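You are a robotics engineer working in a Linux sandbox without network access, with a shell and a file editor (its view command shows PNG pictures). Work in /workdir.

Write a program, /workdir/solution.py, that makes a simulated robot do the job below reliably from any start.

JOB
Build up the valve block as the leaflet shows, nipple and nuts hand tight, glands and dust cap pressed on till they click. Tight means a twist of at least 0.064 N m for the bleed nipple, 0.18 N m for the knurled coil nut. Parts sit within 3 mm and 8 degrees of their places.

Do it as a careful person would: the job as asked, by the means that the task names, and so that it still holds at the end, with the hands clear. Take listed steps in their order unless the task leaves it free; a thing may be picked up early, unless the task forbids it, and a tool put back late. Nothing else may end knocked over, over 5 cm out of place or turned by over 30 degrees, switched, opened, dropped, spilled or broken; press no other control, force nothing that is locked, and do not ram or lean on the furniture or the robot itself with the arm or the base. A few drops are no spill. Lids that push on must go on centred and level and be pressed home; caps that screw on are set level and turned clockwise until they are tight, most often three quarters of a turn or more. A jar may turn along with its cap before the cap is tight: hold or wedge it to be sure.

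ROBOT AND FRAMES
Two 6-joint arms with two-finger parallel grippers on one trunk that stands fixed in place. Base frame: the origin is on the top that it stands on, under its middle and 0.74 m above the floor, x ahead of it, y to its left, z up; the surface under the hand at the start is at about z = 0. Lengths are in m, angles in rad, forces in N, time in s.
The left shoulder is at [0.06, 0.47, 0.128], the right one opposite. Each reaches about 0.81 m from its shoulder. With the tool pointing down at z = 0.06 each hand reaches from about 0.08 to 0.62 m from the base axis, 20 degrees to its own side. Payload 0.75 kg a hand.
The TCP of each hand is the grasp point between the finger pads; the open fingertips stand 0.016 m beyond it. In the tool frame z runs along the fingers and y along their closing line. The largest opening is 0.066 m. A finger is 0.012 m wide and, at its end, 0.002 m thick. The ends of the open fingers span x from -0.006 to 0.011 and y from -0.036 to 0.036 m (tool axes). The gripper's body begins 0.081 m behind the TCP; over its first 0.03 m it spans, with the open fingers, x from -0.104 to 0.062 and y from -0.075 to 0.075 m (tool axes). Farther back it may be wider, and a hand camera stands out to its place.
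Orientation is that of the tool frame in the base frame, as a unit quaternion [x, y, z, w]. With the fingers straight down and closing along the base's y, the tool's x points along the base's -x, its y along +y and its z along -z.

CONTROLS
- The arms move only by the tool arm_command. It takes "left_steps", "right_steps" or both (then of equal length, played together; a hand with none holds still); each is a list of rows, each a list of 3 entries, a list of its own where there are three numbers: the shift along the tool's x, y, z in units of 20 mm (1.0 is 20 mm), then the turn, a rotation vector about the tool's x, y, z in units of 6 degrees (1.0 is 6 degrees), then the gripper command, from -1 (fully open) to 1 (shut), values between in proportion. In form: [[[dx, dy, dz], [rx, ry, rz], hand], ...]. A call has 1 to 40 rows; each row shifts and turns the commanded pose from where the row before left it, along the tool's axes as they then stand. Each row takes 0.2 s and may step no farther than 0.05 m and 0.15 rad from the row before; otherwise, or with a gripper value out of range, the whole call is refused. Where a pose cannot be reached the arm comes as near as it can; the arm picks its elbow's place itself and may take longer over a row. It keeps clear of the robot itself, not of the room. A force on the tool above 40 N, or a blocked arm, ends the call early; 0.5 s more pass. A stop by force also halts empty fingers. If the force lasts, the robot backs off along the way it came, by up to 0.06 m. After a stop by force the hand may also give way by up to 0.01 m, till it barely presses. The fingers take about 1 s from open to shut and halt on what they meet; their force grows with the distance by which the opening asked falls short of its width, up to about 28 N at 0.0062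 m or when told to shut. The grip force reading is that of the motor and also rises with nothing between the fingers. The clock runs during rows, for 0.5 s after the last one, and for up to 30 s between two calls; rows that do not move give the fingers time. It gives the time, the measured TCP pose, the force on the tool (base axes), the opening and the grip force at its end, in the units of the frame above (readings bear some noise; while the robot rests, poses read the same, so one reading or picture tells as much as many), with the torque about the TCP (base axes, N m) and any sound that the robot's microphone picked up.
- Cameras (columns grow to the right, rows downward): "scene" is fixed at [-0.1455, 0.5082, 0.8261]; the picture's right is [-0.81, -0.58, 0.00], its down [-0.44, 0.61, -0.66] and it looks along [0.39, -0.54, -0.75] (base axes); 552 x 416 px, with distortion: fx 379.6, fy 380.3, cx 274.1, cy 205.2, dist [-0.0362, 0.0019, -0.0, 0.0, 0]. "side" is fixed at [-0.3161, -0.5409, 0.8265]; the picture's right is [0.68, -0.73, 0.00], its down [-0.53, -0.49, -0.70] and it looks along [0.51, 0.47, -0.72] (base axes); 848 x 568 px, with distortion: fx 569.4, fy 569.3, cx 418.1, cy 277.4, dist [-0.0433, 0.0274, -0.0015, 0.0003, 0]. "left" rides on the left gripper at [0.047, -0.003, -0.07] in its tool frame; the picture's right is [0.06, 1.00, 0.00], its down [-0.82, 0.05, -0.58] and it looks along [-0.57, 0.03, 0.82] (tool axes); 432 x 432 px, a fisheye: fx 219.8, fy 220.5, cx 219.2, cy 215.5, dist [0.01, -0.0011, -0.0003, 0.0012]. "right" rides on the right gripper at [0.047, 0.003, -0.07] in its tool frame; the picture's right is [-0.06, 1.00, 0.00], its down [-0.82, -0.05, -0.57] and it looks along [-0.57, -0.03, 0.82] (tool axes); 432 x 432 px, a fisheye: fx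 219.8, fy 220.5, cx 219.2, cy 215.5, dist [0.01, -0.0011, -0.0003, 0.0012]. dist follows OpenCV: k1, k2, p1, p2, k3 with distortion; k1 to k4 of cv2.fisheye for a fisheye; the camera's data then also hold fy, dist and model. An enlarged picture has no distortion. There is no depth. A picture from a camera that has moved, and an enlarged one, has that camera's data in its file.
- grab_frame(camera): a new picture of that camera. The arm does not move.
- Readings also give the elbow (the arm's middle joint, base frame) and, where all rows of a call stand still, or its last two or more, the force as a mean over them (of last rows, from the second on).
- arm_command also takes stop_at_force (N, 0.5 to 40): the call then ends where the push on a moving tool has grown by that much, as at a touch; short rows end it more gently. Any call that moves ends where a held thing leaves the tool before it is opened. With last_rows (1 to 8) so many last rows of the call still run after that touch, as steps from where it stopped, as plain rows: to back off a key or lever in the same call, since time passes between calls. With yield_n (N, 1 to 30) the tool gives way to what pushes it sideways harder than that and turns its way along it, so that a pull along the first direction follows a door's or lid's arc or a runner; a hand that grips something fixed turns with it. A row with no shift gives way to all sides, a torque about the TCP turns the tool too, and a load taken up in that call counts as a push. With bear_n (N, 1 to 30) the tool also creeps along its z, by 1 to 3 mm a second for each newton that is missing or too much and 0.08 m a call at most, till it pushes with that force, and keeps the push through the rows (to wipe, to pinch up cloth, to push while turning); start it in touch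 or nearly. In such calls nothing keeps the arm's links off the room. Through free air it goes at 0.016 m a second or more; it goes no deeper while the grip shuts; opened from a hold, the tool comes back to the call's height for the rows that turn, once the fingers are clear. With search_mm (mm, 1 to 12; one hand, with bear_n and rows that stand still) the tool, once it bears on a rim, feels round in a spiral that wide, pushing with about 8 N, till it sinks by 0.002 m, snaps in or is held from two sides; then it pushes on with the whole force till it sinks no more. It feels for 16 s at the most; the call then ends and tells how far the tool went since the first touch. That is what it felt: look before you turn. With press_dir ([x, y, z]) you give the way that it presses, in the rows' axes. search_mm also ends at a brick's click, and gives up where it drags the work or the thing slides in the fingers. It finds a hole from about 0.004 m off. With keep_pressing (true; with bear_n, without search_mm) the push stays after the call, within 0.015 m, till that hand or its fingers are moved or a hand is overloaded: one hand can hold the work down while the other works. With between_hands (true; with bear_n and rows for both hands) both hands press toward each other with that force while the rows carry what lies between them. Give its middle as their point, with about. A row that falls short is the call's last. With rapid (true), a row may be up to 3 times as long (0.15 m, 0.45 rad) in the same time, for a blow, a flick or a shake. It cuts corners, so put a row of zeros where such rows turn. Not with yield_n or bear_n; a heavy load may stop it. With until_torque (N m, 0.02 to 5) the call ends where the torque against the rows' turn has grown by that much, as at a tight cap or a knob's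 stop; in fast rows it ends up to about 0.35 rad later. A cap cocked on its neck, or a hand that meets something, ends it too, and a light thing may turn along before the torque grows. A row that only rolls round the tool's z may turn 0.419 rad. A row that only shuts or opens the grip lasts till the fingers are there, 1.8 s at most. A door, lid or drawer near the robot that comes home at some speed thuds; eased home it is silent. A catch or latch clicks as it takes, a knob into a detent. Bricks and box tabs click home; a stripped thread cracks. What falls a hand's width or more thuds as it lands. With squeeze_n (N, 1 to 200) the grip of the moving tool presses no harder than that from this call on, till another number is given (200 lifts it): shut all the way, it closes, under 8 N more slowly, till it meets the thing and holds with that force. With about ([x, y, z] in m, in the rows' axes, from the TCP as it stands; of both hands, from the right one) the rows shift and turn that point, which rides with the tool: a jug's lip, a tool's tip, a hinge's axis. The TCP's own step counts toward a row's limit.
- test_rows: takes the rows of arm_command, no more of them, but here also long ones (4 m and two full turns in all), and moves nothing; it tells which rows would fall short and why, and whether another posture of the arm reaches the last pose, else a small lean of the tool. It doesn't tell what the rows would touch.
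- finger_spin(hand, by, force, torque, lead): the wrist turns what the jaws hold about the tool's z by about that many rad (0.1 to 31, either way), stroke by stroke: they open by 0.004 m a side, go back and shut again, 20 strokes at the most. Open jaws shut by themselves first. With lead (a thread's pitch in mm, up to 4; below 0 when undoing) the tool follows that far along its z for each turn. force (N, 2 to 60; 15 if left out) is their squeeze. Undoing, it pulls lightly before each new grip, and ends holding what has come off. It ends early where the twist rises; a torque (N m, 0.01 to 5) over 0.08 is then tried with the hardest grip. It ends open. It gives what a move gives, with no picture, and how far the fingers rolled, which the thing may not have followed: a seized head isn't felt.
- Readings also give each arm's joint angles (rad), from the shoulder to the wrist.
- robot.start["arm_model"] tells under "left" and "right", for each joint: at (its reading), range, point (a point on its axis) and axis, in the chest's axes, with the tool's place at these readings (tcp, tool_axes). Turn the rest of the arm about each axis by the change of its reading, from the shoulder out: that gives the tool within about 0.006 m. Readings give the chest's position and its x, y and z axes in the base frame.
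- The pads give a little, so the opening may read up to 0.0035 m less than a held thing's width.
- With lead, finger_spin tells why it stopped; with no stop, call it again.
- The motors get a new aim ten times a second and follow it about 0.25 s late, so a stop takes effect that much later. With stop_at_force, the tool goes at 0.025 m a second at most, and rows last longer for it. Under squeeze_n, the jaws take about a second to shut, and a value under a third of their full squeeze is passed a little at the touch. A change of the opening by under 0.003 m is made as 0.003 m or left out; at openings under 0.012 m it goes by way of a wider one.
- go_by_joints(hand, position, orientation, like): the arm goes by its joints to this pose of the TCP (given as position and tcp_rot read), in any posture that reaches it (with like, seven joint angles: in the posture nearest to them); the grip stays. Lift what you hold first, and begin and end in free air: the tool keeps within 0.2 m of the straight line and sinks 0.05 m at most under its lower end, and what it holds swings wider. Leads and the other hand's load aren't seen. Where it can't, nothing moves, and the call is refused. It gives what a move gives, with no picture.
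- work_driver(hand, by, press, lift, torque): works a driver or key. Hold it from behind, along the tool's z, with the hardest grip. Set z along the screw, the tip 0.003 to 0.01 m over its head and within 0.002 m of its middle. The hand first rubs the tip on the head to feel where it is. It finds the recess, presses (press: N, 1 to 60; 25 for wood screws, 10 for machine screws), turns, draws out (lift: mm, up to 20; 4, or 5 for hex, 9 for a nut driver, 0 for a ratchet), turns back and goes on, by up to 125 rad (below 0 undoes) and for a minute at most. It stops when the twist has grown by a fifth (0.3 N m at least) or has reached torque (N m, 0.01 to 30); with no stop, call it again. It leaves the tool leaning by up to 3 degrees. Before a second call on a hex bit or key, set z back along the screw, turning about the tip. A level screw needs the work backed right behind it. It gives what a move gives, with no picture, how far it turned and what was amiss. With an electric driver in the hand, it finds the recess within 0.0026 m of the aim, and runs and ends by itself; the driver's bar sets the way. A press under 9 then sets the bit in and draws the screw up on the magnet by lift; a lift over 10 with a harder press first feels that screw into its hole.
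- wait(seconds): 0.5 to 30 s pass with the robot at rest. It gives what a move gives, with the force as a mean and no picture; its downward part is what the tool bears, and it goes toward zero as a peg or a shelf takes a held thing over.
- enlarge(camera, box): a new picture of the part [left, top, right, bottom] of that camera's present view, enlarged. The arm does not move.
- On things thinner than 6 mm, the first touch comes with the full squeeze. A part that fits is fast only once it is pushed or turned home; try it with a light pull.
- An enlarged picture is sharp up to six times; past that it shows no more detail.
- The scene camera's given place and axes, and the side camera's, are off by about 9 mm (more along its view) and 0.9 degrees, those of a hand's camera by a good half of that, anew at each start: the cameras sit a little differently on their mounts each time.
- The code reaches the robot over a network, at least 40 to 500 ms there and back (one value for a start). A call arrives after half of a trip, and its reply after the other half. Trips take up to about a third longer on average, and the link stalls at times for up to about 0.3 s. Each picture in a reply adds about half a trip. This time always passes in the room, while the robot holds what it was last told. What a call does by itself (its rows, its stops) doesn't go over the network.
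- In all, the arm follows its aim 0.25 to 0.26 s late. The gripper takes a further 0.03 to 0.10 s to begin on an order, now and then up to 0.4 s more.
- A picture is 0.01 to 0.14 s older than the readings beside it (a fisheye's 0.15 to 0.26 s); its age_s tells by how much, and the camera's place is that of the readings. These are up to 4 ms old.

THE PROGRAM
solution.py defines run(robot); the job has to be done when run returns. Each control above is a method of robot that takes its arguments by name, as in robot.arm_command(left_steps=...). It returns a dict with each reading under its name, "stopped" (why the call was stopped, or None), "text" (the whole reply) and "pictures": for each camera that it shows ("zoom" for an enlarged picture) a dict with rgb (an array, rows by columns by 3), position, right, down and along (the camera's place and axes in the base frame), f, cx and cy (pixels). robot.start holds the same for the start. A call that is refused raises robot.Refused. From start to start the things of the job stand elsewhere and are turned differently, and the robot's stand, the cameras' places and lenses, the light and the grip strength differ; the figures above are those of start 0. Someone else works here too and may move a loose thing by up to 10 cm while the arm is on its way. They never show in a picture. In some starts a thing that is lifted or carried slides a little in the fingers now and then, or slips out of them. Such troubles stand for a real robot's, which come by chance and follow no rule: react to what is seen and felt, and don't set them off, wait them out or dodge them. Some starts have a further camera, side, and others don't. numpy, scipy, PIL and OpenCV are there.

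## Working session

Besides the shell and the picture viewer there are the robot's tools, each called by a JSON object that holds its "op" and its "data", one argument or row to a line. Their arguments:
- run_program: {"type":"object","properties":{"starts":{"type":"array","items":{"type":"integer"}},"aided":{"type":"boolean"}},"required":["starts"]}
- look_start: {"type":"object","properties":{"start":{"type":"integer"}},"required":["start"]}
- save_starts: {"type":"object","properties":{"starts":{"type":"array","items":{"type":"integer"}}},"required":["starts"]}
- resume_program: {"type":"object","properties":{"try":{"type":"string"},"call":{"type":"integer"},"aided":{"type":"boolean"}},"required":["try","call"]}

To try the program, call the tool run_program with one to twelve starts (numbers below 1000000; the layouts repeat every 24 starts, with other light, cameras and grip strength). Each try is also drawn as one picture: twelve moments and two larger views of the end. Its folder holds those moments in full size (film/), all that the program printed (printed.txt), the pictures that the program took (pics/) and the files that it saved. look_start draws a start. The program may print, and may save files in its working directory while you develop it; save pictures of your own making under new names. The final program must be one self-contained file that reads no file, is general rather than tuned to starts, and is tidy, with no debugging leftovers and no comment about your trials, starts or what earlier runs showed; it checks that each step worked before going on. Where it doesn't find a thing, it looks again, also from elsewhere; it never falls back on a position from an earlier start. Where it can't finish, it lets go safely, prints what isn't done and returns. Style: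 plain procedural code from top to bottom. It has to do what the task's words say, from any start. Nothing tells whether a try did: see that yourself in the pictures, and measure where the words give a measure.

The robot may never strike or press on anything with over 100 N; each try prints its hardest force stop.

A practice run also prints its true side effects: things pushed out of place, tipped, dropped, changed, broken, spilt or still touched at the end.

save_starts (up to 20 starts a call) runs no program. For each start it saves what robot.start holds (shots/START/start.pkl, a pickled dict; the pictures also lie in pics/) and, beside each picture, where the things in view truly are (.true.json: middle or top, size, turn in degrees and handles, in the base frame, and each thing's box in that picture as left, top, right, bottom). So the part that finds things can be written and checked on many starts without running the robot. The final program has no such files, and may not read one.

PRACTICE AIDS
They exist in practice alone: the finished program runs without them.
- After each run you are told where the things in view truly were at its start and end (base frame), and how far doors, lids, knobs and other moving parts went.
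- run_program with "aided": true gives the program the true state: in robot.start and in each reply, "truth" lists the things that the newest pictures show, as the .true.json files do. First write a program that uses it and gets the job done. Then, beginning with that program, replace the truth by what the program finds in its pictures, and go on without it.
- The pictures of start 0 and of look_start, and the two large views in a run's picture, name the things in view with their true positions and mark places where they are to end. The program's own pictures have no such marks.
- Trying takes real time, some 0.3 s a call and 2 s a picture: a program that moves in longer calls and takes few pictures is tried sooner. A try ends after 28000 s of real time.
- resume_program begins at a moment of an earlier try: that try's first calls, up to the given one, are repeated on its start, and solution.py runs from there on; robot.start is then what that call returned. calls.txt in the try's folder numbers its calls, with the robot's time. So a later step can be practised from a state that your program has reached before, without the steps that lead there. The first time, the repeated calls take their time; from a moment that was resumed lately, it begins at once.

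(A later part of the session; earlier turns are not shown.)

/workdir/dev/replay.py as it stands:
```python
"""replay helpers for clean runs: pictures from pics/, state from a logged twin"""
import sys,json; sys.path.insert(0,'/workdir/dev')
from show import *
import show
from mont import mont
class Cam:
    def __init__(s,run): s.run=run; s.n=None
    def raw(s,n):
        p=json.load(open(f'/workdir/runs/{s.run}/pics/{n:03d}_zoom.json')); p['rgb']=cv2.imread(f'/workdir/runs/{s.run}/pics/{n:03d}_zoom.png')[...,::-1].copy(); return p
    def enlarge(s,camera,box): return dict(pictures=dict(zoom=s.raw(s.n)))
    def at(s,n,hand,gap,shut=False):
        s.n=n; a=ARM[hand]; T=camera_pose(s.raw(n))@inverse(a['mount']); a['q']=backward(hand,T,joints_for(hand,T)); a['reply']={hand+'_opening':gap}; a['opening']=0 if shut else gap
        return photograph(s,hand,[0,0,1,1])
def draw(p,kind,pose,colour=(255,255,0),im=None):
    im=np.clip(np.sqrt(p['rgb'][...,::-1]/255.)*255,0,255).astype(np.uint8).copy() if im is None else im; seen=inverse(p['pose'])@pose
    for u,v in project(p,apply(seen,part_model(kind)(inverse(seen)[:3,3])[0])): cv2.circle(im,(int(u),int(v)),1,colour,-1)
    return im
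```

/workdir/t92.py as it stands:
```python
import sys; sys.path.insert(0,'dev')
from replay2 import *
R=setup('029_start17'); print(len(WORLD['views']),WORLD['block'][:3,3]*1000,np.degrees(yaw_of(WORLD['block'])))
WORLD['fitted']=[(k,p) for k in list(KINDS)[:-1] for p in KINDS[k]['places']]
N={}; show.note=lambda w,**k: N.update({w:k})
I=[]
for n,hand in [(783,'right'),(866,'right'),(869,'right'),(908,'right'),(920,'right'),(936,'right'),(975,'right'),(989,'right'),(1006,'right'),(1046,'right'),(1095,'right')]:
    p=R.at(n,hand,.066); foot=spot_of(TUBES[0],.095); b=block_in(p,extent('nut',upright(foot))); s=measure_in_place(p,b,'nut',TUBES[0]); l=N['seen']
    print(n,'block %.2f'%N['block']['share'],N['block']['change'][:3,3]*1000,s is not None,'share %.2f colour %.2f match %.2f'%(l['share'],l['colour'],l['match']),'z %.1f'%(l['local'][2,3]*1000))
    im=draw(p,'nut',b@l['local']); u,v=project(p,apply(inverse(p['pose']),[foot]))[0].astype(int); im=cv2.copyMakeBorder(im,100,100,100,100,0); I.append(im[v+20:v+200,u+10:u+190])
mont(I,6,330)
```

View /workdir/v/a.png

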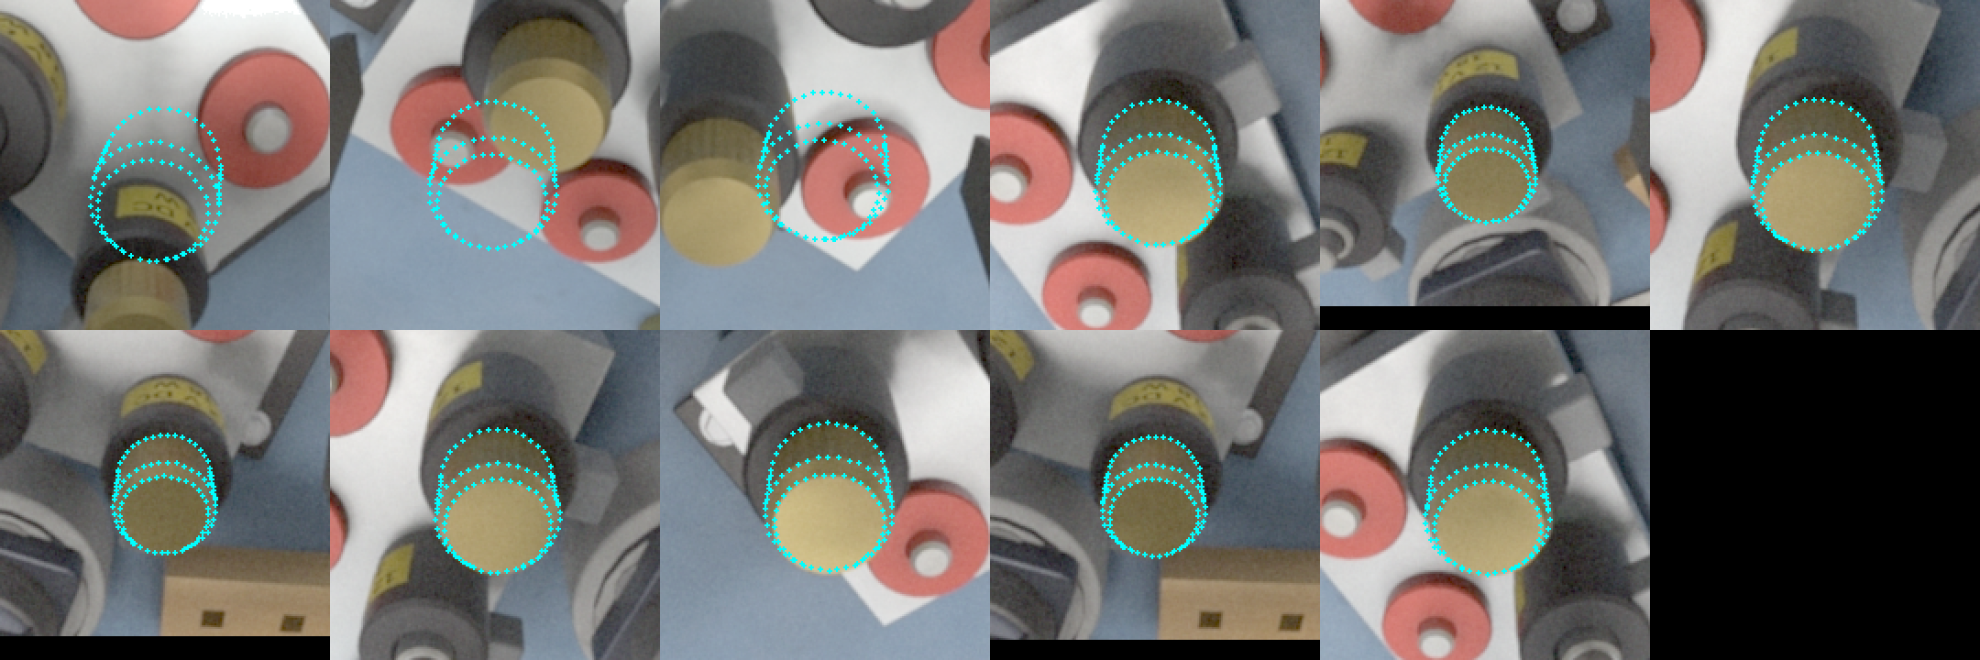

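```bash
cd /workdir; ls; ls dev | head -150; wc -l src/*.py; cat dev/t92.py; cat dev/replay2.py
```

```text
__pycache__
after.pkl
dev
ed1.py
ed2.py
ed3.py
ed4.py
ed5.py
fallen.pkl
held.pkl
held2.pkl
mk.sh
pics
reach.pkl
rest.pkl
runs
shots
solution.py
src
start0
surveys.pkl
t1.py
t10.py
t11.py
t12.py
t13.py
t14.py
t15.py
t16.py
t17.py
t18.py
t19.py
t2.py
t20.py
t21.py
t22.py
t23.py
t24.py
t25.py
t26.py
t27.py
t28.py
t29.py
t3.py
t30.py
t31.py
t32.py
t33.py
t34.py
t35.py
t36.py
t37.py
t38.py
t39.py
t4.py
t40.py
t41.py
t42.py
t43.py
t44.py
t45.py
t46.py
t47.py
t48.py
t49.py
t5.py
t50.py
t51.py
t52.py
t53.py
t54.py
t55.py
t56.py
t57.py
t58.py
t59.py
t6.py
t60.py
t61.py
t62.py
t63.py
t64.py
t65.py
t66.py
t67.py
t68.py
t69.py
t7.py
t70.py
t71.py
t72.py
t73.py
t74.py
t75.py
t76.py
t77.py
t78.py
t79.py
t8.py
t80.py
t81.py
t82.py
t83.py
t84.py
t85.py
t86.py
t87.py
t88.py
t89.py
t9.py
t90.py
t91.py
t92.py
v
base0.py
base1.py
blk1.py
cal1.py
embed.py
exp1.py
exp10.py
exp11.py
exp12.py
exp2.py
exp3.py
exp4.py
exp5.py
exp6.py
exp7.py
exp8.py
exp9.py
fake.py
final.py
final_a.py
final_b.py
mont.py
pic.py
r.py
rec.py
recs.py
replay.py
replay2.py
show.py
slips.py
src_ctx10a
src_ctx11a
src_ctx11b
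src_ctx11c
src_ctx4
src_ctx7
src_ctx8
src_ctx9
stat.py
sub.py
vis1.py
wrap.py
yawt.py
   140 src/a_geom.py
   334 src/b_arm.py
   322 src/c_vision.py
   160 src/d_room.py
    98 src/e_block.py
   170 src/f_parts.py
   206 src/f_rest.py
   603 src/g_handle.py
   197 src/h_check.py
  2230 total
"""replay a clean run without a twin: calibrate from its own pictures"""
import sys,json,glob; sys.path.insert(0,'/workdir/dev')
from replay import *
import show
def pics(run): return sorted(int(f.split('/')[-1].split('_')[0]) for f in glob.glob(f'/workdir/runs/{run}/pics/*_zoom.png'))
def setup(run,verbose=False):
    D=pickle.load(open(f'/workdir/shots/{run.split("start")[1]}/start.pkl','rb')); learn_arms(D)
    WORLD.clear(); WORLD.update(parts=[],racks=[],decoys=[],used=[],fitted=[],views=[],leaflet=BEHIND_BLOCK,busy='right',kind=None,held=None,clicked=False)
    R=Cam(run); hands=iter(HANDS); hand=None
    for k in pics(run)[:24]:
        p=R.raw(k); level=p['along'][0]>.5 and abs(p['along'][1])<.1 and abs(p['along'][2]+.82)<.03
        first=level and abs(p['position'][2]-.297)<.008 and p['f']<125
        if first: hand=next(hands,None)
        elif level and hand=='right' and abs(p['position'][2]-.31)<.02 and len(WORLD['views'])>12: break
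        R.n=k; a=ARM[hand]; T=camera_pose(p)@inverse(a['mount']); a['q']=backward(hand,T,joints_for(hand,T)); a['reply']={hand+'_opening':.066}
        ok=view_block(R,hand,first)
        if verbose: print(k,hand,first,ok,p['f'],np.round(p['position'],3).tolist())
    return Rcat: dev/t92.py: No such file or directory
```

```bash
cd /workdir; cat src/h_check.py
```

```text
# ---------------------------------------------------------------- checking a place

ON_AXIS = (0.0002, 0.0002, 0.003, 0.002, 0.002, 0.1)


def face_points(kind):
    inner, outer, height = np.array(FACES[kind][:3]) * MM
    return np.vstack([circle(0, 0, height, inner + share * (outer - inner), 20)[0] for share in (0.35, 0.55, 0.75)])


def tube_is_empty(picture, tube):
    """Tells whether that part of a tube's inner rim shows which a plunger would hide. tube: its pose."""
    points, directions = circle(0, 0, TUBE_TOP, 0.0055, 48)
    seen = inverse(picture['pose']) @ tube
    far = hidden(points, inverse(seen)[:3, 3], posts_of('plunger', (0, 0, size_of('plunger', 'seat')), -0.0006))
    return edge_match(picture, seen, (points[far], directions[far])) >= 0.8 * far.sum()


def measure_in_place(picture, block, kind, place, known=False):
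    """Looks for a part on the axis of its place. Gives its pose in the block's frame, or None."""
    lens, seat = inverse(picture['pose']) @ block, size_of(kind, 'seat')
    rim = {'piston': BLOCK_TOP, 'gland': BLOCK_TOP, 'nipple': BLOCK_TOP, 'plunger': TUBE_TOP}.get(kind, 0)

    def match(height):
        pose = lens @ upright([*place, height])
        edges = part_model(kind, rim - height, False)(inverse(pose)[:3, 3])
        colour = share_of(picture, FACES[kind][3], apply(block, face_points(kind) + [*place, height]))
        head_start = 0.15 * (kind not in THREADS and abs(height - seat) < 0.002)
        return edge_match(picture, pose, edges) / len(edges[0]) * (0.5 + colour) + head_start

    height = seat if known else max(np.arange(seat - 0.003, size_of(kind, 'mouth') + 0.002, 0.0007), key=match)
    seen = lens @ upright([*place, height])
    if kind in ('nipple', 'coil'):
        seen = best_turn(picture, kind, seen, 0.15 * (kind == 'coil'))
    seen, share = fit(picture, seen, part_model(kind, rim - height), ON_AXIS, (5, 3, 2, 2))
    colour = share_of(picture, FACES[kind][3], apply(picture['pose'] @ seen, face_points(kind)))
    note('seen', kind=kind, place=place, share=share, colour=colour, match=match(height), local=inverse(lens) @ seen)
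    if kind == 'plunger':
        there = not tube_is_empty(picture, block @ upright([*place, 0]))
    else:
        there = colour > 0.5 and match(height) > (0.7 if kind == 'coil' else 0.4)
    return inverse(lens) @ seen if known or there and share > (0.25 if kind == 'seal' else 0.39) else None


def look_at_place(robot, hand, kind, place, known, yaw=None):
    foot = spot_of(place, size_of(kind, 'seat'))
    height = max(0.213, foot[2] + height_of(kind) + 0.11)
    travel(robot, hand, viewpoint(hand, foot, height, 0.07, yaw), opening=FULLY_OPEN)
    fix_aim(robot, hand)
    cover = extent(kind, upright(foot))
    picture = picture_of_block(robot, hand, place, cover)
    block = block_in(picture, cover)
    note('after', kind=kind, place=place, picture=picture, block=block)
    return block, measure_in_place(picture, block, kind, place, known)


def is_square(seen, middle):
    return abs(wrap(yaw_of(seen) - middle)) < np.radians(5)


def inspect(robot, hand, kind, place, known=False):
    """Looks at a place on the block, from a second side too if the part seems to be missing or turned.

    Gives the block's pose and that of the part in it, if there is one.
    """
    make_way(robot, hand)
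    block, seen = look_at_place(robot, hand, kind, place, known)
    if seen is None or kind == 'coil' and not is_square(seen, COIL_TURN * (not known)):
        first, tool = seen, true_tool(hand)
        yaw = heading_of(tool) - np.copysign(1.6, roll_of(hand, tool))
        block, seen = look_at_place(robot, hand, kind, place, known, yaw)
        if first is not None and seen is not None and abs(wrap(yaw_of(first) - yaw_of(seen))) < 0.25:
            seen = seen @ upright([0, 0, 0], wrap(yaw_of(first) - yaw_of(seen)) / 2)
    return block, seen


def is_home(kind, seen, slack):
    square = kind != 'coil' or is_square(seen, COIL_TURN)
    fast = WORLD['fast'] or kind not in (*THREADS, *CLICKING)
    return square and fast and seen[2, 3] < size_of(kind, 'seat') + slack


# ---------------------------------------------------------------- the job

ATTEMPTS = 10


def persist(robot, step, *arguments):
    """Runs a step, and up to twice more if it meets trouble."""
    for _ in range(2):
        try:
            return step(robot, *arguments)
        except Trouble as trouble:
            print('Once more, since %s' % trouble)
            note('trouble', kind='persist', why=str(trouble)); checkpoint('trouble')
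    return step(robot, *arguments)


def come_free(robot):
    """Frees the working hand and lifts it. A loose part that it still holds is set down on the table."""
    hand, kind = WORLD['busy'], WORLD['kind']
    ease(robot, hand)
    if holding(hand) and WORLD['held'] is not None:
        rise(robot, hand, 0.03)
        for way in ways_to_set_down(kind, hand, WORLD['held'], free_spots(hand, None), standing_things())[:20]:
            if allowed(robot, hand, way['put']):
                set_down(robot, hand, kind, WORLD['held'], way)
                break
    WORLD['held'] = None
    set_fingers(robot, hand, ARM[hand]['reply'][hand + '_opening'] + SPARE)
    rise(robot, hand, 0.03)


def assemble(robot, kind, place):
    """Fits a part, looks whether it is home and goes on from what is seen till it is."""
    WORLD['kind'], seen, slack, troubles = kind, None, 0.0035, 0
    for attempt in range(ATTEMPTS):
        try:
            if seen is None:
                WORLD['fast'], WORLD['turned'], troubles = False, 0.0, 0
                fetch(robot, kind, place)
            elif kind in THREADS:
                tighten(robot, WORLD['busy'], kind, place, block @ seen)
                slack = 0.005
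            else:
                seat_again(robot, kind, place, block @ seen)
                slack = 0.005
        except Trouble as trouble:
            print('%s: %s' % (kind, trouble))
            note('trouble', kind=kind, why=str(trouble)); checkpoint('trouble')
            WORLD['lost'], troubles = true_tool(WORLD['busy'])[:3, 3] * [1, 1, 0], troubles + (seen is not None)
            persist(robot, come_free)
        hand = screwing_hand(kind, place) if kind in THREADS and not WORLD['fast'] else WORLD['busy']
        block, seen = persist(robot, inspect, hand, kind, place)
        if seen is not None and is_home(kind, seen, slack):
            WORLD['fitted'].append((kind, place))
            checkpoint(kind)
            return
        if seen is None or troubles > 1:
            seen = None
            persist(robot, survey, attempt)
    raise Trouble('the %s could not be fitted' % kind)


def true_up_coil(robot, place):
    """Looks whether a nut has taken its coil too far round. If so, turns the coil back and tightens the nut anew."""
    for _ in range(3):
        block, seen = persist(robot, inspect, WORLD['busy'], 'coil', place, True)
        if abs(yaw_of(seen)) < np.radians(6.5) and WORLD['fast']:
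            return
        try:
            WORLD['fast'], WORLD['turned'] = False, THREADS['nut']['turn']
            if abs(yaw_of(seen)) > np.radians(4):
                seat_again(robot, 'coil', place, block @ seen)
            block, seen = inspect(robot, screwing_hand('nut', place), 'nut', place, True)
            tighten(robot, WORLD['busy'], 'nut', place, block @ seen)
        except Trouble as trouble:
            print('coil: %s' % trouble)
            note('trouble', kind='coil', why=str(trouble)); checkpoint('trouble')
            persist(robot, come_free)
    print('Not sure: a coil may stand turned, or its nut may be loose.')


def build_up(robot):
    for hand in HANDS:
        fix_aim(robot, hand)
    for hand in HANDS:
        persist(robot, calibrate_hand, hand)
    WORLD['lost'] = WORLD['block'][:3, 3]
    for attempt in range(3):
        if any(missing_of(kind) for kind in KINDS):
            persist(robot, survey, attempt)
    checkpoint('survey')
    for kind in KINDS:
        for place in KINDS[kind]['places']:
            assemble(robot, kind, place)
            if kind == 'nut':
                true_up_coil(robot, place)


def run(robot):
    learn_arms(robot.start)
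    WORLD.clear()
    WORLD.update(parts=[], racks=[], decoys=[], used=[], fitted=[], views=[], leaflet=BEHIND_BLOCK,
                 busy='right', kind=None, held=None, clicked=False)
    try:
        try:
            build_up(robot)
        except Exception as trouble:
            print('Giving up: %s' % trouble)
            note('fatal', text=traceback.format_exc()); checkpoint('failed')
            persist(robot, come_free)
        persist(robot, park, WORLD['busy'])
    except (Trouble, robot.Refused) as trouble:
        print('The hand could not be taken aside: %s' % trouble)
    undone = [kind for kind in KINDS for place in KINDS[kind]['places'] if (kind, place) not in WORLD['fitted']]
    print('Not fitted: %s.' % ', '.join(undone) if undone else 'All parts are fitted.')
```

```bash
cd /workdir; cat src/g_handle.py
```

```text
# ---------------------------------------------------------------- planning a grip

SPARE = 0.012       # how much wider than a part the jaws open
LEANS = (0, 0.12, -0.12, 0.25, -0.25, 0.38, -0.38)
WIDE_LEANS = (0.5, -0.5, 0.6, -0.6, 0.7, -0.7, 0.78, -0.78, 0.86, -0.86)
YAWS = np.radians(np.arange(0, 360, 15))
FIRST_TURN = 1.3    # how far a threaded part is turned before it is first let go


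def spot_of(place, height):
    return apply(WORLD['block'], [*place, height])


def hover_height(kind):
    """Gives the height at which a part waits over its place, clear of a plunger in the tube."""
    return size_of(kind, 'mouth') + (0.016 if kind in ('seal', 'coil', 'nut') else 0.009)


def stands(part):
    return tilt_of(part['pose']) < 0.1


def grasp_yaws(part):
    axis, yaw = part['pose'][:3, 2], np.arctan2(-part['pose'][0, 1], part['pose'][1, 1])
    if abs(axis[2]) < 0.99:
        return np.arctan2(axis[1], axis[0]) + np.array([np.pi, 0])
    if part['kind'] == 'nipple':
        return yaw + np.pi / 2 + np.arange(6) * np.pi / 3
    if part['kind'] == 'coil':
        return yaw + np.radians([side * 90 + aside for side in (-1, 1) for aside in range(-40, 41, 10)])
    return YAWS


def grasp_pose(part, yaw, lean):
    axes = tool_axes(yaw, lean)
    if stands(part):
        tips = apply(part['pose'], [0, 0, size_of(part['kind'], 'tips') + 0.004 * abs(lean)])
    else:
        tips = apply(part['pose'], [0, 0, size_of(part['kind'], 'waist')]) + 0.004 * axes[:, 2]
    tips[2] = max(tips[2], part['ground'] + 0.005 * abs(np.sin(lean)))
    return frame(axes, tips - axes @ PAD)


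def pose_for(held, foot, yaw):
    """Gives the tool's pose at this yaw in which the held part stands upright on foot."""
    return upright(foot, yaw - heading_of(inverse(held))) @ inverse(held)


def cost_at(hand, pose, way_out, points, things, over_block):
    """Gives how awkward a pose is that the tool reaches from way_out above it."""
    if min(reach_left(hand, pose), reach_left(hand, shifted(pose, [0, 0, way_out]))) < 0:
        return np.inf
    room = clearance(apply(pose, points), things, over_block)
    return discomfort(room) + 0.05 * abs(roll_of(hand, pose)) if room > -0.013 else np.inf


def ways_to_take(part, hand, lean):
    points, things = hand_points(size_of(part['kind'], 'width') + SPARE), standing_things([part.get('place')], part)
    bottom = lowest_of(part['kind'], part['pose'])
    things = things[things[:, 2] > RACK_TOP] if bottom > 0.01 else things
    takes = [grasp_pose(part, yaw, lean) for yaw in grasp_yaws(part)]
    ways = [dict(part=part, hand=hand, take=take, held=inverse(take) @ part['pose'],
                 cost=cost_at(hand, take, 0.04, points, things, 'place' in part or bottom > 0.04)
                 + 0.5 * (WORLD['busy'] != hand)) for take in takes]
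    return [way for way in ways if way['cost'] < np.inf]


def ways_to_fit(part, place, hand):
    """Gives the ways in which a hand can take a part and fit it: its poses for both, and their cost."""
    kind = part['kind']
    points, things = hand_points(size_of(kind, 'width') + SPARE), standing_things([place], part)
    seat = spot_of(place, size_of(kind, 'seat'))

    def puts(held, yaws):
        turns = np.linspace(0, FIRST_TURN, 4) if kind in THREADS else [0]
        costs = [max(cost_at(hand, pose_for(held, seat, yaw - turn), hover_height(kind) - seat[2], points, things, True)
                     for turn in turns) for yaw in yaws]
        return [(cost, pose_for(held, seat, yaw)) for cost, yaw in zip(costs, yaws)
                if cost < np.inf and wrap(yaw - bearing(hand, seat)) - turns[-1] > -np.pi]

    ways = []
    for lean in LEANS if stands(part) else WIDE_LEANS[3::2] if kind == 'plunger' else ():
        takes = [way for way in ways_to_take(part, hand, lean) if way['held'][2, 2] < -0.5]
        fits = puts(takes[0]['held'], YAWS) if takes and kind != 'coil' else []
        for way in takes:
            if kind == 'coil':
                fits = puts(way['held'], [heading_of(inverse(way['held'])) + yaw_of(WORLD['block']) + COIL_TURN])
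            ways += [dict(way, put=put, cost=way['cost'] + cost + 4 * abs(lean) * stands(part)
                          + 0.05 * abs(roll_of(hand, way['take']) - roll_of(hand, put))) for cost, put in fits]
    return ways


def free_spots(hand, part):
    """Gives a few roomy spots on the table that the hand reaches with ease, other than those used last."""
    things, choices = standing_things(skip=part), []
    for x in np.arange(-0.36, 0.37, 0.02):
        for y in np.arange(-0.14, 0.15, 0.02):
            spot = spot_of((x, y), 0.005)[None]
            room = min(0.07, distance_to(spot, things), distance_to_block(spot),
                       distance_to_leaflet(spot + [0, 0, 0.05]))
            away = abs(np.linalg.norm(spot[0, :2] - ARM[hand]['shoulder'][:2]) - 0.3)
            if room > 0.03 and away < 0.15:
                choices.append((0.15 * away - room, spot[0, :2]))
    spots = []
    for _, spot in sorted(choices, key=lambda choice: choice[0]):
        if all(np.linalg.norm(spot - other) > 0.06 for other in spots + WORLD['used'][-3:]):
            spots.append(spot)
    return spots[:4]


def resting(kind, held, axes, spot):
    """Gives the tool's pose with these axes in which the held part touches the table at spot."""
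    pose = frame(axes, [0, 0, 0]) @ held
    lowest = min(lowest_of(kind, pose), (finger_outline(0) @ axes[2]).min() - MM)
    return frame(axes, np.r_[spot - middle_of(kind, pose)[:2], -lowest])


def unrest(kind, tilt):
    """Gives a cost for setting a part down at this tilt: low if it will stand, higher if it will lie or topple."""
    if tilt < {'plunger': 0, 'nipple': 0.07}.get(kind, 0.45):
        return 8 * tilt
    if -0.3 < tilt - np.pi / 2 < 0.2 or kind == 'gland' and 0.9 < tilt < np.pi / 2:
        return 8 + 8 * max(tilt - np.pi / 2, 0.0 if kind == 'gland' else np.pi / 2 - tilt)
    return 16 if tilt > 3 else 40 + abs(tilt - np.pi / 2)


def cost_of_taking_again(kind, hand, pose):
    """Gives how awkward it is to take a part that has been laid down, at a lean that brings it upright."""
    part = dict(kind=kind, pose=pose, ground=0.0)
    ways = [way for lean in WIDE_LEANS[-4:] for way in ways_to_take(part, hand, lean)]
    return min([way['cost'] for way in ways if way['held'][2, 2] < -0.5 and joints_allow(hand, way['take'])] + [8])


def ways_to_set_down(kind, hand, held, spots, things):
    """Gives the tool's poses in which a held part rests on one of these spots, and their cost."""
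    points = hand_points(size_of(kind, 'width') + SPARE)
    tilts = {lean: unrest(kind, tilt_of(tool_axes(0, lean) @ held[:3, :3])) for lean in LEANS + WIDE_LEANS}
    puts = [(lean, spot, resting(kind, held, tool_axes(yaw, lean), spot))
            for lean in sorted(tilts, key=tilts.get)[:3] for spot in spots for yaw in YAWS[::2]]
    ways = [dict(put=put, spot=spot, cost=tilts[lean] + cost_at(hand, put, 0.03, points, things, False))
            for lean, spot, put in puts]
    return sorted([way for way in ways if way['cost'] < np.inf], key=lambda way: way['cost'])


def ways_to_move(part, hand):
    """Gives the ways in which a hand can take a part and set it down on a free spot, upright if it can."""
    kind, things = part['kind'], standing_things(skip=part)
    spots, ways = free_spots(hand, part), []
    for lean in (LEANS if stands(part) else LEANS[::3]) + WIDE_LEANS:
        awkward = 5 + abs(lean) + 8 * (stands(part) and lean in WIDE_LEANS)
        for way in sorted(ways_to_take(part, hand, lean), key=lambda way: way['cost'])[:2]:
            ways += [{**way, **put, 'cost': way['cost'] + awkward + put['cost']}
                     for put in ways_to_set_down(kind, hand, way['held'], spots, things)]
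    further = {}
    for way in ways:
        laid = way['put'] @ way['held']
        if abs(laid[2, 2]) < 0.5:
            yaw = np.round(np.arctan2(laid[1, 2], laid[0, 2]) / YAWS[2]) * YAWS[2]
            key = (yaw, *way['spot'])
            if key not in further:
                laid = lying(kind, rot_z(yaw) @ rot([0, np.pi / 2, 0]), way['spot'], 0)
                further[key] = cost_of_taking_again(kind, hand, laid)
            way['cost'] += further[key]
    return ways


def plan(robot, parts, place, hands=HANDS):
    """Chooses a part, the hand and its poses for taking and for putting, and clears that hand's way."""
    ways, tested = [way for part in parts for hand in hands for way in ways_to_fit(part, place, hand)], {}
    for moving in (False, True):
        if moving:
            ways += [way for part in parts for hand in hands if 'place' not in part for way in ways_to_move(part, hand)]
        for way in sorted(ways, key=lambda way: way['cost']):
            if way['cost'] > 6 and not moving or len(tested) > (120 if moving else 60):
                break
            poses = {(way['hand'], way[name].round(4).tobytes()): way[name] for name in ('take', 'put')}
            for key in poses:
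                if key not in tested and all(tested.get(other, True) for other in poses):
                    make_way(robot, way['hand'])
                    tested[key] = allowed(robot, way['hand'], poses[key])
            if all(tested.get(key) for key in poses):
                make_way(robot, way['hand'])
                note('plan', kind=way['part']['kind'], **{k: v for k, v in way.items() if k != 'part'})
                return way
    raise Trouble('it is out of reach')


# ---------------------------------------------------------------- taking and setting down

def look_at_part(robot, hand, part, yaw):
    """Measures a part where it stands."""
    kind, foot = part['kind'], part['pose'][:3, 3]
    travel(robot, hand, viewpoint(hand, foot, 0.213 + max(0, foot[2] - 0.04), 0.03, yaw),
           opening=size_of(kind, 'width') + SPARE)
    fix_aim(robot, hand)
    picture = photograph_around(robot, hand, extent(kind, part['pose']), 0.016)
    pose, share = measure(picture, kind, foot, yaw_of(part['pose']), 90)
    note('look', kind=kind, pose=pose, share=share, picture=picture, foot=foot)
    if share < 0.25:
        raise Trouble('it is not where it was')
    part['pose'] = upright([*pose[:2, 3], foot[2]], yaw_of(pose))


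def still_there(robot, hand, part):
    """Looks past the open fingers whether a part has stayed where it was measured."""
    picture = photograph_around(robot, hand, extent(part['kind'], part['pose']), 0.01)
    seen = inverse(picture['pose']) @ part['pose']
    covered = silhouette(picture, part['kind'], seen) & (picture['fingers'] == 0)
    model = part_model(part['kind'], sunk_of(part['kind'], part['pose']), stands(part))
    shift = best_shift(picture, seen, model, 60) * np.linalg.norm(seen[:3, 3]) / picture['f']
    bare = colours_of(picture)['bare'][covered].sum() / max(covered.sum(), 1)
    note('there', kind=part['kind'], pose=part['pose'], picture=picture, shift=shift, bare=bare)
    return bare < 0.6 and np.linalg.norm(shift) < (0.0045 if stands(part) else 0.01)


def come_over(robot, hand, kind, grasp, top, point=PAD):
    """Brings the open fingers over a part whose top is at this height."""
    above = within_reach(hand, shifted(grasp, [0, 0, top + 0.008 - apply(grasp, PAD)[2]]))
    travel(robot, hand, above, opening=size_of(kind, 'width') + SPARE)
    settle(robot, hand, joints_for(hand, above), point, 0.0015, 0.002, 2)


def come_down(robot, hand, grasp, point=PAD):
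    goal = joints_for(hand, grasp, ARM[hand]['q'])
    go(robot, hand, grasp, 0.005)
    if blocked(hand) and miss_of(hand, goal, point)[2] > 0.004:
        raise Trouble('something is in the way')
    creep(robot, hand, goal, point, 0.002, 0.0015)
    note('down', miss=miss_of(hand, goal, point))


def shut_on(robot, hand, kind, give=0.0065):
    """Shuts the fingers on a part. give: how much less than its width the opening may read."""
    width = set_fingers(robot, hand, 0, squeeze_n=KINDS[kind]['squeeze'])
    if not -give < width - size_of(kind, 'width') < 0.003:
        set_fingers(robot, hand, max(width, size_of(kind, 'width')) + SPARE)
        raise Trouble('the fingers missed it')


def holding(hand):
    return ARM[hand]['opening'] == 0 and ARM[hand]['reply'][hand + '_opening'] > 0.003


def rise(robot, hand, by, pace=0.006):
    go(robot, hand, within_reach(hand, shifted(true_tool(hand), [0, 0, by])), pace)


def grip(robot, way):
    """Grips a part. Gives its pose in the tool's frame."""
    hand, part = way['hand'], way['part']
    kind = part['kind']
    top = max(top for _, _, top, _ in cylinders_of(kind, part['pose']))
    come_over(robot, hand, kind, way['take'], top)
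    if 'place' not in part and not still_there(robot, hand, part):
        raise Trouble('it has been moved')
    come_down(robot, hand, way['take'])
    if top < part['ground'] + 0.008:
        bear_down(robot, hand, 5)
        ease(robot, hand)
    shut_on(robot, hand, kind, 0.016 if kind == 'seal' and part.get('fell') else 0.0065)
    held = inverse(true_tool(hand)) @ shifted(part['pose'], [0, 0, 0.0005])
    held[1, 3] -= apply(held, [0, 0, size_of(kind, 'tips' if stands(part) else 'waist')])[1]
    note('grip', kind=kind, width=ARM[hand]['reply'][hand + '_opening'], held=held)
    return held


def held_model(kind, pose, squash):
    """Gives the edge model of a part at this pose between fingers that squash it to this share of its width."""
    whole, middle, scale = part_model(kind), pose[:3, 3] * [0, 1, 0], [1, squash, 1]

    def model(eye):
        points, directions = whole(apply(inverse(pose), eye))
        return (apply(pose, points) - middle) * scale + middle, directions @ pose[:3, :3].T * scale
    return model


def near_fits(picture, expected, model):
    guesses = [nudged(expected, [0, 0, slip, 0, tip, 0]) for slip, tip in ((0, 0), (-0.002, 0), (0, 0.1), (0, -0.1))]
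    return [fit(picture, slid(picture, guess, model, 30, LEVEL), model, (0.002, 0.001, 0.0005, 0.01, 0.03, 0.03),
                expected=guess) for guess in guesses]


def far_fits(picture, expected, model):
    """Fits a part that has slid along the fingers or swung between them."""
    guesses = [nudged(expected, [x, 0, slip, 0, tip, 0]) for x in np.arange(-6, 6.1, 1.5) * MM
               for slip in np.arange(-16, 11, 2) * MM for tip in np.arange(-0.4, 0.41, 0.1)]
    guesses.sort(key=lambda guess: -shift_matches(picture, guess, model, 4).max())
    return [fit(picture, guess, model, (0.002, 0.001, 0.001, 0.01, 0.05, 0.05)) for guess in guesses[:8]]


def seal_fits(picture, expected, seal):
    """Fits a seal, which swings easily, by its colour and then by its edges. seal: its pose in the expected frame."""
    def moved(values):
        return nudged(expected, np.r_[values[:3] * MM, values[3:] * 0.1, 0])

    def mismatch(values):
        wrong = silhouette(picture, 'seal', moved(values) @ seal) ^ colours_of(picture)['green']
        return wrong[picture['fingers'] == 0].mean() + 2e-5 * values @ values

    model, doubt = held_model('seal', seal, 1), (0.001, 0.001, 0.002, 0.05, 0.05, 0.01)
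    guesses = [moved(least(mismatch, 5, step)) for step in (1.5, -1.5)]
    return [fit(picture, guess, model, doubt, (3, 2, 2)) for guess in guesses]


def measure_held(picture, kind, held, lens, opening):
    """Gives a held part's pose in the tool's frame. held: where it should be; lens: the tool in the camera's frame."""
    pinch = frame(tool_axes(0), PAD - [0, 0, 0.003])
    part, expected = inverse(pinch) @ held, lens @ pinch

    def liking(result):
        return result[1] - min(0.12, 20 * np.linalg.norm(pose_gap(result[0], expected) * ([1] * 3 + [0.04] * 3)))

    lost = max(0, 1 - (opening + 0.0012) / size_of(kind, 'width')) * (kind in RUBBER)
    models = [held_model(kind, part, squash) for squash in np.linspace(1, 1 - lost, 1 + int(lost / 0.07))]
    fits = [result for model in models for result in near_fits(picture, expected, model)]
    if kind == 'seal' and len(models) == 1:
        fits += seal_fits(picture, expected, part)
    elif max(map(liking, fits)) < 0.52:
        fits += [result for model in models for result in far_fits(picture, expected, model)]
    note('fits', fits=[(inverse(lens) @ pose @ part, share, liking((pose, share))) for pose, share in fits])
    return inverse(lens) @ max(fits, key=liking)[0] @ part


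def look_at_held(robot, hand, kind, held):
    """Measures the part in the fingers. Gives its pose in the tool's frame."""
    if not holding(hand):
        raise Trouble('it has slipped out of the fingers')
    picture = photograph_around(robot, hand, extent(kind, true_tool(hand) @ held), 0.006)
    now = measure_held(picture, kind, held, inverse(true_mount(hand)), ARM[hand]['reply'][hand + '_opening'])
    note('held', kind=kind, before=held, now=now, share=max(LOG[-1]['fits'], key=lambda f: f[2])[1], picture=picture,
         pose=true_tool(hand) @ now, hand=hand, mount=true_mount(hand))
    return now


def carry(robot, hand, kind, held, goal):
    """Carries the held part to where the tool has the pose goal."""
    depth = max(apply(pose, PAD)[2] - lowest_of(kind, pose @ held) for pose in (true_tool(hand), goal))
    travel(robot, hand, within_reach(hand, goal), max(depth, 0))


def let_go(robot, hand, kind):
    WORLD['held'] = None
    ease(robot, hand)
    set_fingers(robot, hand, size_of(kind, 'width') + SPARE)
    rise(robot, hand, height_of(kind) - size_of(kind, 'tips') + 0.01)


def set_down(robot, hand, kind, held, way):
    """Carries the held part to a free spot, measures it once more and sets it down. Gives its pose."""
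    carry(robot, hand, kind, held, shifted(way['put'], [0, 0, 0.025]))
    held = look_at_held(robot, hand, kind, held)
    goal = resting(kind, held, way['put'][:3, :3], way['spot'])
    above = within_reach(hand, shifted(goal, [0, 0, 0.015]))
    go(robot, hand, above, 0.005)
    settle(robot, hand, joints_for(hand, above), held[:3, 3], 0.001, 0.002, 4)
    come_down(robot, hand, goal, held[:3, 3])
    let_go(robot, hand, kind)
    WORLD['lost'] = np.r_[way['spot'], 0]
    WORLD['used'].append(way['spot'])
    return goal @ held


# ---------------------------------------------------------------- fitting a part

def picture_of_block(robot, hand, place, more):
    corners = [(place[0] + x, y, BLOCK_TOP) for x in (-0.05, 0.05) for y in (-0.05, 0.05)]
    return photograph_around(robot, hand, np.vstack([apply(WORLD['block'], corners), more]), 0.02)


def block_in(picture, cover):
    """Gives the block's pose as it shows in this picture, past the thing that the points of cover enclose."""
    picture = dict(picture, fingers=picture['fingers'].copy())
    pixels = project(picture, apply(inverse(picture['pose']), cover))
    cv2.fillConvexPoly(picture['fingers'], cv2.convexHull(pixels.astype(np.int32)), 1)
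    seen, share = fit(picture, inverse(picture['pose']) @ WORLD['block'], block_model,
                      (0.001, 0.001, 0.0005, 0.003, 0.003, 0.004), (5, 4, 3, 2, 2))
    note('block', share=share, picture=picture, pose=picture['pose'] @ seen,
         change=inverse(WORLD['block']) @ picture['pose'] @ seen)
    return picture['pose'] @ seen if share > 0.5 else WORLD['block']


def foot_height(hand, held):
    return (true_tool(hand) @ held)[2, 3]


def enter(robot, hand, kind, held, goal):
    """Sets the held part's foot over the pose goal and lowers it by the shoulder alone, so that it keeps its line."""
    arm, foot = ARM[hand], held[:3, 3]
    over = swung_to(hand, joints_for(hand, goal @ inverse(held), arm['q']), foot, hover_height(kind))
    shiver(robot, hand, over, np.ones(6))
    settle(robot, hand, over, foot, 0.0025, 0.003)
    for allowed_miss, heights in ((0.0004, [0.003]), (0.0006, [-0.004, -0.007, -0.01, -0.013])):
        if take_aim(robot, hand, foot, goal[:3, 3], allowed_miss) > 0.002:
            raise Trouble('the arm could not take aim')
        start, level = arm['q'], foot_height(hand, held)
        rest = arm['aim'].copy()
        rest[1] = start[1] - sag(hand, start)[1] + SLIDING[1]
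        for height in goal[2, 3] + np.array(heights):
            if height < level:
                levels = np.linspace(level, height, 2 + int((level - height) / 0.002))[1:]
                play(robot, hand, [rest + swung_to(hand, start, foot, level) - start for level in levels])
                level = height
            note('enter', gap=(true_tool(hand) @ held)[:3, 3] - goal[:3, 3])
            if foot_height(hand, held) < goal[2, 3] - 0.003:
                return True
    return False


def lower(robot, hand, held, goal, height):
    """Moves the held part's foot straight down to this height. Tells whether it gets there with a light push."""
    for push in (0, 4, 8):
        go(robot, hand, shifted(goal, [0, 0, height - goal[2, 3]]) @ inverse(held), 0.004, push=push)
        note('lower', to=height, push=push, gap=(true_tool(hand) @ held)[:3, 3] - np.r_[goal[:2, 3], 0])
        if WORLD['clicked'] or foot_height(hand, held) < height + 0.004:
            return True
        if blocked(hand):
            break
    return False


def holds_fast(robot, hand, held):
    """Tells whether the held part stays down under a light pull."""
    low = foot_height(hand, held)
    bear_down(robot, hand, -4)
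    note('pull', low=low, z=foot_height(hand, held))
    return foot_height(hand, held) < low + 0.003


def slide_home(robot, hand, kind, held, goal):
    """Lowers a part that has entered its place and presses it on if it has to click. Tells whether it is down."""
    seat = size_of(kind, 'seat') + (0.002 if kind in ('plunger', 'seal') + CLICKING else 0)
    start = foot_height(hand, held)
    for height in np.linspace(start, seat, 2 + int(abs(start - seat) / 0.014))[1:]:
        if not lower(robot, hand, held, goal, height) and foot_height(hand, held) > seat + 0.007:
            return False
    if kind in CLICKING:
        set_fingers(robot, hand, 0, squeeze_n=200)
        for force in (8, 14, 20, 26, 30):
            if not WORLD['clicked']:
                bear_down(robot, hand, force)
        WORLD['fast'] = WORLD['clicked']
    return True


def swing(robot, hand, pose, centre, angle, pitch=0.0, push=0.0):
    """Turns the tool from pose about the upright through centre, following a thread. Gives the last pose."""
    way, q = [], ARM[hand]['q']
    count = int(abs(angle) / 0.13) + 1
    for _ in range(count):
        pose = shifted(turned(pose, centre, angle / count), [0, 0, pitch * MM * angle / count / (2 * np.pi)])
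        q = joints_for(hand, pose, q)
        way.append(q)
    follow(robot, hand, way, push)
    return pose


def try_to_fit(robot, hand, kind, held, goal):
    """Sets the held part in at the pose goal, and gives a thread its first turn. Tells whether it went in."""
    WORLD['clicked'] = False
    entered = enter(robot, hand, kind, held, goal)
    if kind not in THREADS:
        return entered and slide_home(robot, hand, kind, held, goal)
    swing(robot, hand, true_tool(hand), goal[:3, 3], -FIRST_TURN, THREADS[kind]['pitch'], 2)
    WORLD['turned'] = FIRST_TURN
    return holds_fast(robot, hand, held)


def put_in(robot, way, place, held):
    """Carries the held part over its place and sets it in, with a few tries."""
    hand, kind, yaw = way['hand'], way['part']['kind'], heading_of(way['put'])
    hover = spot_of(place, hover_height(kind))
    carry(robot, hand, kind, held, pose_for(held, hover, yaw))
    for aside in ((0, 0), (0, 0), (0.8, 0), (-0.8, 0), (0, 0.8), (0, -0.8)):
        held = WORLD['held'] = look_at_held(robot, hand, kind, held)
        if reach_left(hand, pose_for(held, hover, yaw)) < -0.004 or held[:3, 2] @ way['held'][:3, 2] < np.cos(0.33):
            break
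        block = block_in(picture_of_block(robot, hand, place, spot_of(place, 0)), extent(kind, true_tool(hand) @ held))
        mouth = apply(block, [*(place + np.array(aside) * MM), size_of(kind, 'mouth')])
        goal = upright(mouth, yaw_of(block) + COIL_TURN) if kind == 'coil' else pose_for(held, mouth, yaw) @ held
        try:
            if try_to_fit(robot, hand, kind, held, goal):
                let_go(robot, hand, kind)
                return
        except Trouble as trouble:
            print('%s: %s' % (kind, trouble))
            note('trouble', kind=kind, why=str(trouble))
            if not holding(hand):
                raise
        rise(robot, hand, hover[2] + 0.004 - foot_height(hand, held), 0.005)
        go(robot, hand, within_reach(hand, pose_for(held, hover + [0, 0, 0.004], yaw)), 0.005)
        fix_aim(robot, hand)
    raise Trouble('it would not go in')


def fetch(robot, kind, place):
    """Takes a loose part of this kind and puts it in its place. A fallen or cramped one is first set up elsewhere."""
    parts = [part for part in WORLD['parts'] if part['kind'] == kind]
    if not parts:
        raise Trouble('none was found')
    for _ in range(6):
        parts = [part for part in parts if part.get('fell')][:1] or parts
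        if parts[0].get('fell'):
            examine(robot, 'left' if parts[0]['pose'][1, 3] > 0 else 'right', parts[0])
        looked = WORLD['busy']
        way = plan(robot, parts, place)
        part, hand = way['part'], way['hand']
        if stands(part):
            look_at_part(robot, hand, part, heading_of(way['take']))
        elif hand != looked:
            examine(robot, hand, part)
        way = plan(robot, [part], place, [hand])
        held = WORLD['held'] = grip(robot, way)
        WORLD['parts'] = [other for other in WORLD['parts'] if other is not part]
        rise(robot, hand, 0.03)
        if 'spot' not in way:
            return put_in(robot, way, place, held)
        parts = [dict(kind=kind, pose=set_down(robot, hand, kind, held, way), ground=0.0, fell=True)]
        WORLD['parts'] += parts
    raise Trouble('it could not be set upright')


def seat_again(robot, kind, place, seen):
    """Grips a part that is in its place but not home, turns it true and presses it down."""
    part = dict(kind=kind, pose=upright(seen[:3, 3], yaw_of(seen)), ground=BLOCK_TOP, place=place)
    way = plan(robot, [part], place)
    hand, held = way['hand'], grip(robot, way)
    if kind == 'coil':
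        swing(robot, hand, true_tool(hand), seen[:3, 3], roll_of(hand, way['put']) - roll_of(hand, way['take']))
    WORLD['clicked'] = False
    slide_home(robot, hand, kind, held, upright(seen[:3, 3], yaw_of(true_tool(hand) @ held)))
    bear_down(robot, hand, 10)
    if kind in CLICKING and not WORLD['clicked']:
        WORLD['fast'] = holds_fast(robot, hand, held)
    let_go(robot, hand, kind)


# ---------------------------------------------------------------- screwing

AXLE = np.array([0.002, 0, PAD[2]])     # where a screw's axis lies between the fingertips
SPARE_TURNING = 0.008


def screwing_pose(hand, kind, centre, roll):
    axes = tool_axes(bearing(hand, centre) + roll)
    return frame(axes, np.r_[centre[:2], THREADS[kind]['tips'] * MM] - axes @ AXLE)


def free_arc(hand, kind, place):
    """Gives the longest range of rolls in which the hand can turn round a threaded part."""
    things, points = standing_things([place]), hand_points(size_of(kind, 'width') + SPARE_TURNING)
    best, first = (0, 0), None
    for roll in np.arange(-2.6, 2.61, 0.1):
        pose = screwing_pose(hand, kind, spot_of(place, 0), roll)
        if reach_left(hand, shifted(pose, [0, 0, 0.02])) < 0 or clearance(apply(pose, points), things, True) < 0.002:
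            first = None
            continue
        first = roll if first is None else first
        best = max(best, (first, roll), key=lambda arc: arc[1] - arc[0])
    return best


def screwing_hand(kind, place):
    def liking(hand):
        low, high = free_arc(hand, kind, place)
        return high - low + (hand == WORLD['busy'])
    return max(HANDS, key=liking)


def tighten(robot, hand, kind, place, seen):
    """Screws a started part down, stroke by stroke, till the wrist feels that it is tight."""
    arm, thread, centre = ARM[hand], THREADS[kind], seen[:3, 3]
    low, high = free_arc(hand, kind, place)
    roll = high - (high + bearing(hand, centre) - yaw_of(seen) - np.pi / 2) % thread['flats']
    note('arc', low=low, high=high, roll=roll)
    come_over(robot, hand, kind, screwing_pose(hand, kind, centre, roll), centre[2] + height_of(kind), AXLE)
    come_down(robot, hand, screwing_pose(hand, kind, centre, roll), AXLE)
    running, hits = [0.04], 0
    for _ in range(60):
        shut_on(robot, hand, kind)
        pose = true_tool(hand)
        while roll > low + 0.01 and hits < 3 and apply(true_tool(hand), AXLE)[2] < apply(pose, AXLE)[2] + 0.0025:
            step = min(roll - low, 0.05 if hits else np.clip(thread['turn'] - WORLD['turned'], 0.125, 2.1))
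            pose = swing(robot, hand, pose, centre, -step, thread['pitch'])
            roll, WORLD['turned'] = roll - step, WORLD['turned'] + step
            twist = arm['reply'][hand + '_wrist_torque'][2]
            hits = hits + 1 if twist - np.median(running) > thread['twist'] else 0
            if twist < 0.12:
                running.append(twist)
            note('twist', turned=WORLD['turned'], twist=twist, z=apply(true_tool(hand), AXLE)[2])
        ease(robot, hand)
        set_fingers(robot, hand, size_of(kind, 'width') + SPARE_TURNING)
        fix_aim(robot, hand)
        if hits >= 3 or WORLD['turned'] > thread['turn'] + 16:
            break
        back = (high - roll) // thread['flats'] * thread['flats']
        pose = shifted(screwing_pose(hand, kind, centre, roll), [0, 0, 0.002])
        creep(robot, hand, joints_for(hand, pose, arm['q']), AXLE, 0.003, 0.003)
        swing(robot, hand, pose, centre, back)
        roll += back
        creep(robot, hand, joints_for(hand, screwing_pose(hand, kind, centre, roll), arm['q']), AXLE, 0.002, 0.002)
    rise(robot, hand, 0.025)
    WORLD['fast'] = hits >= 3
```

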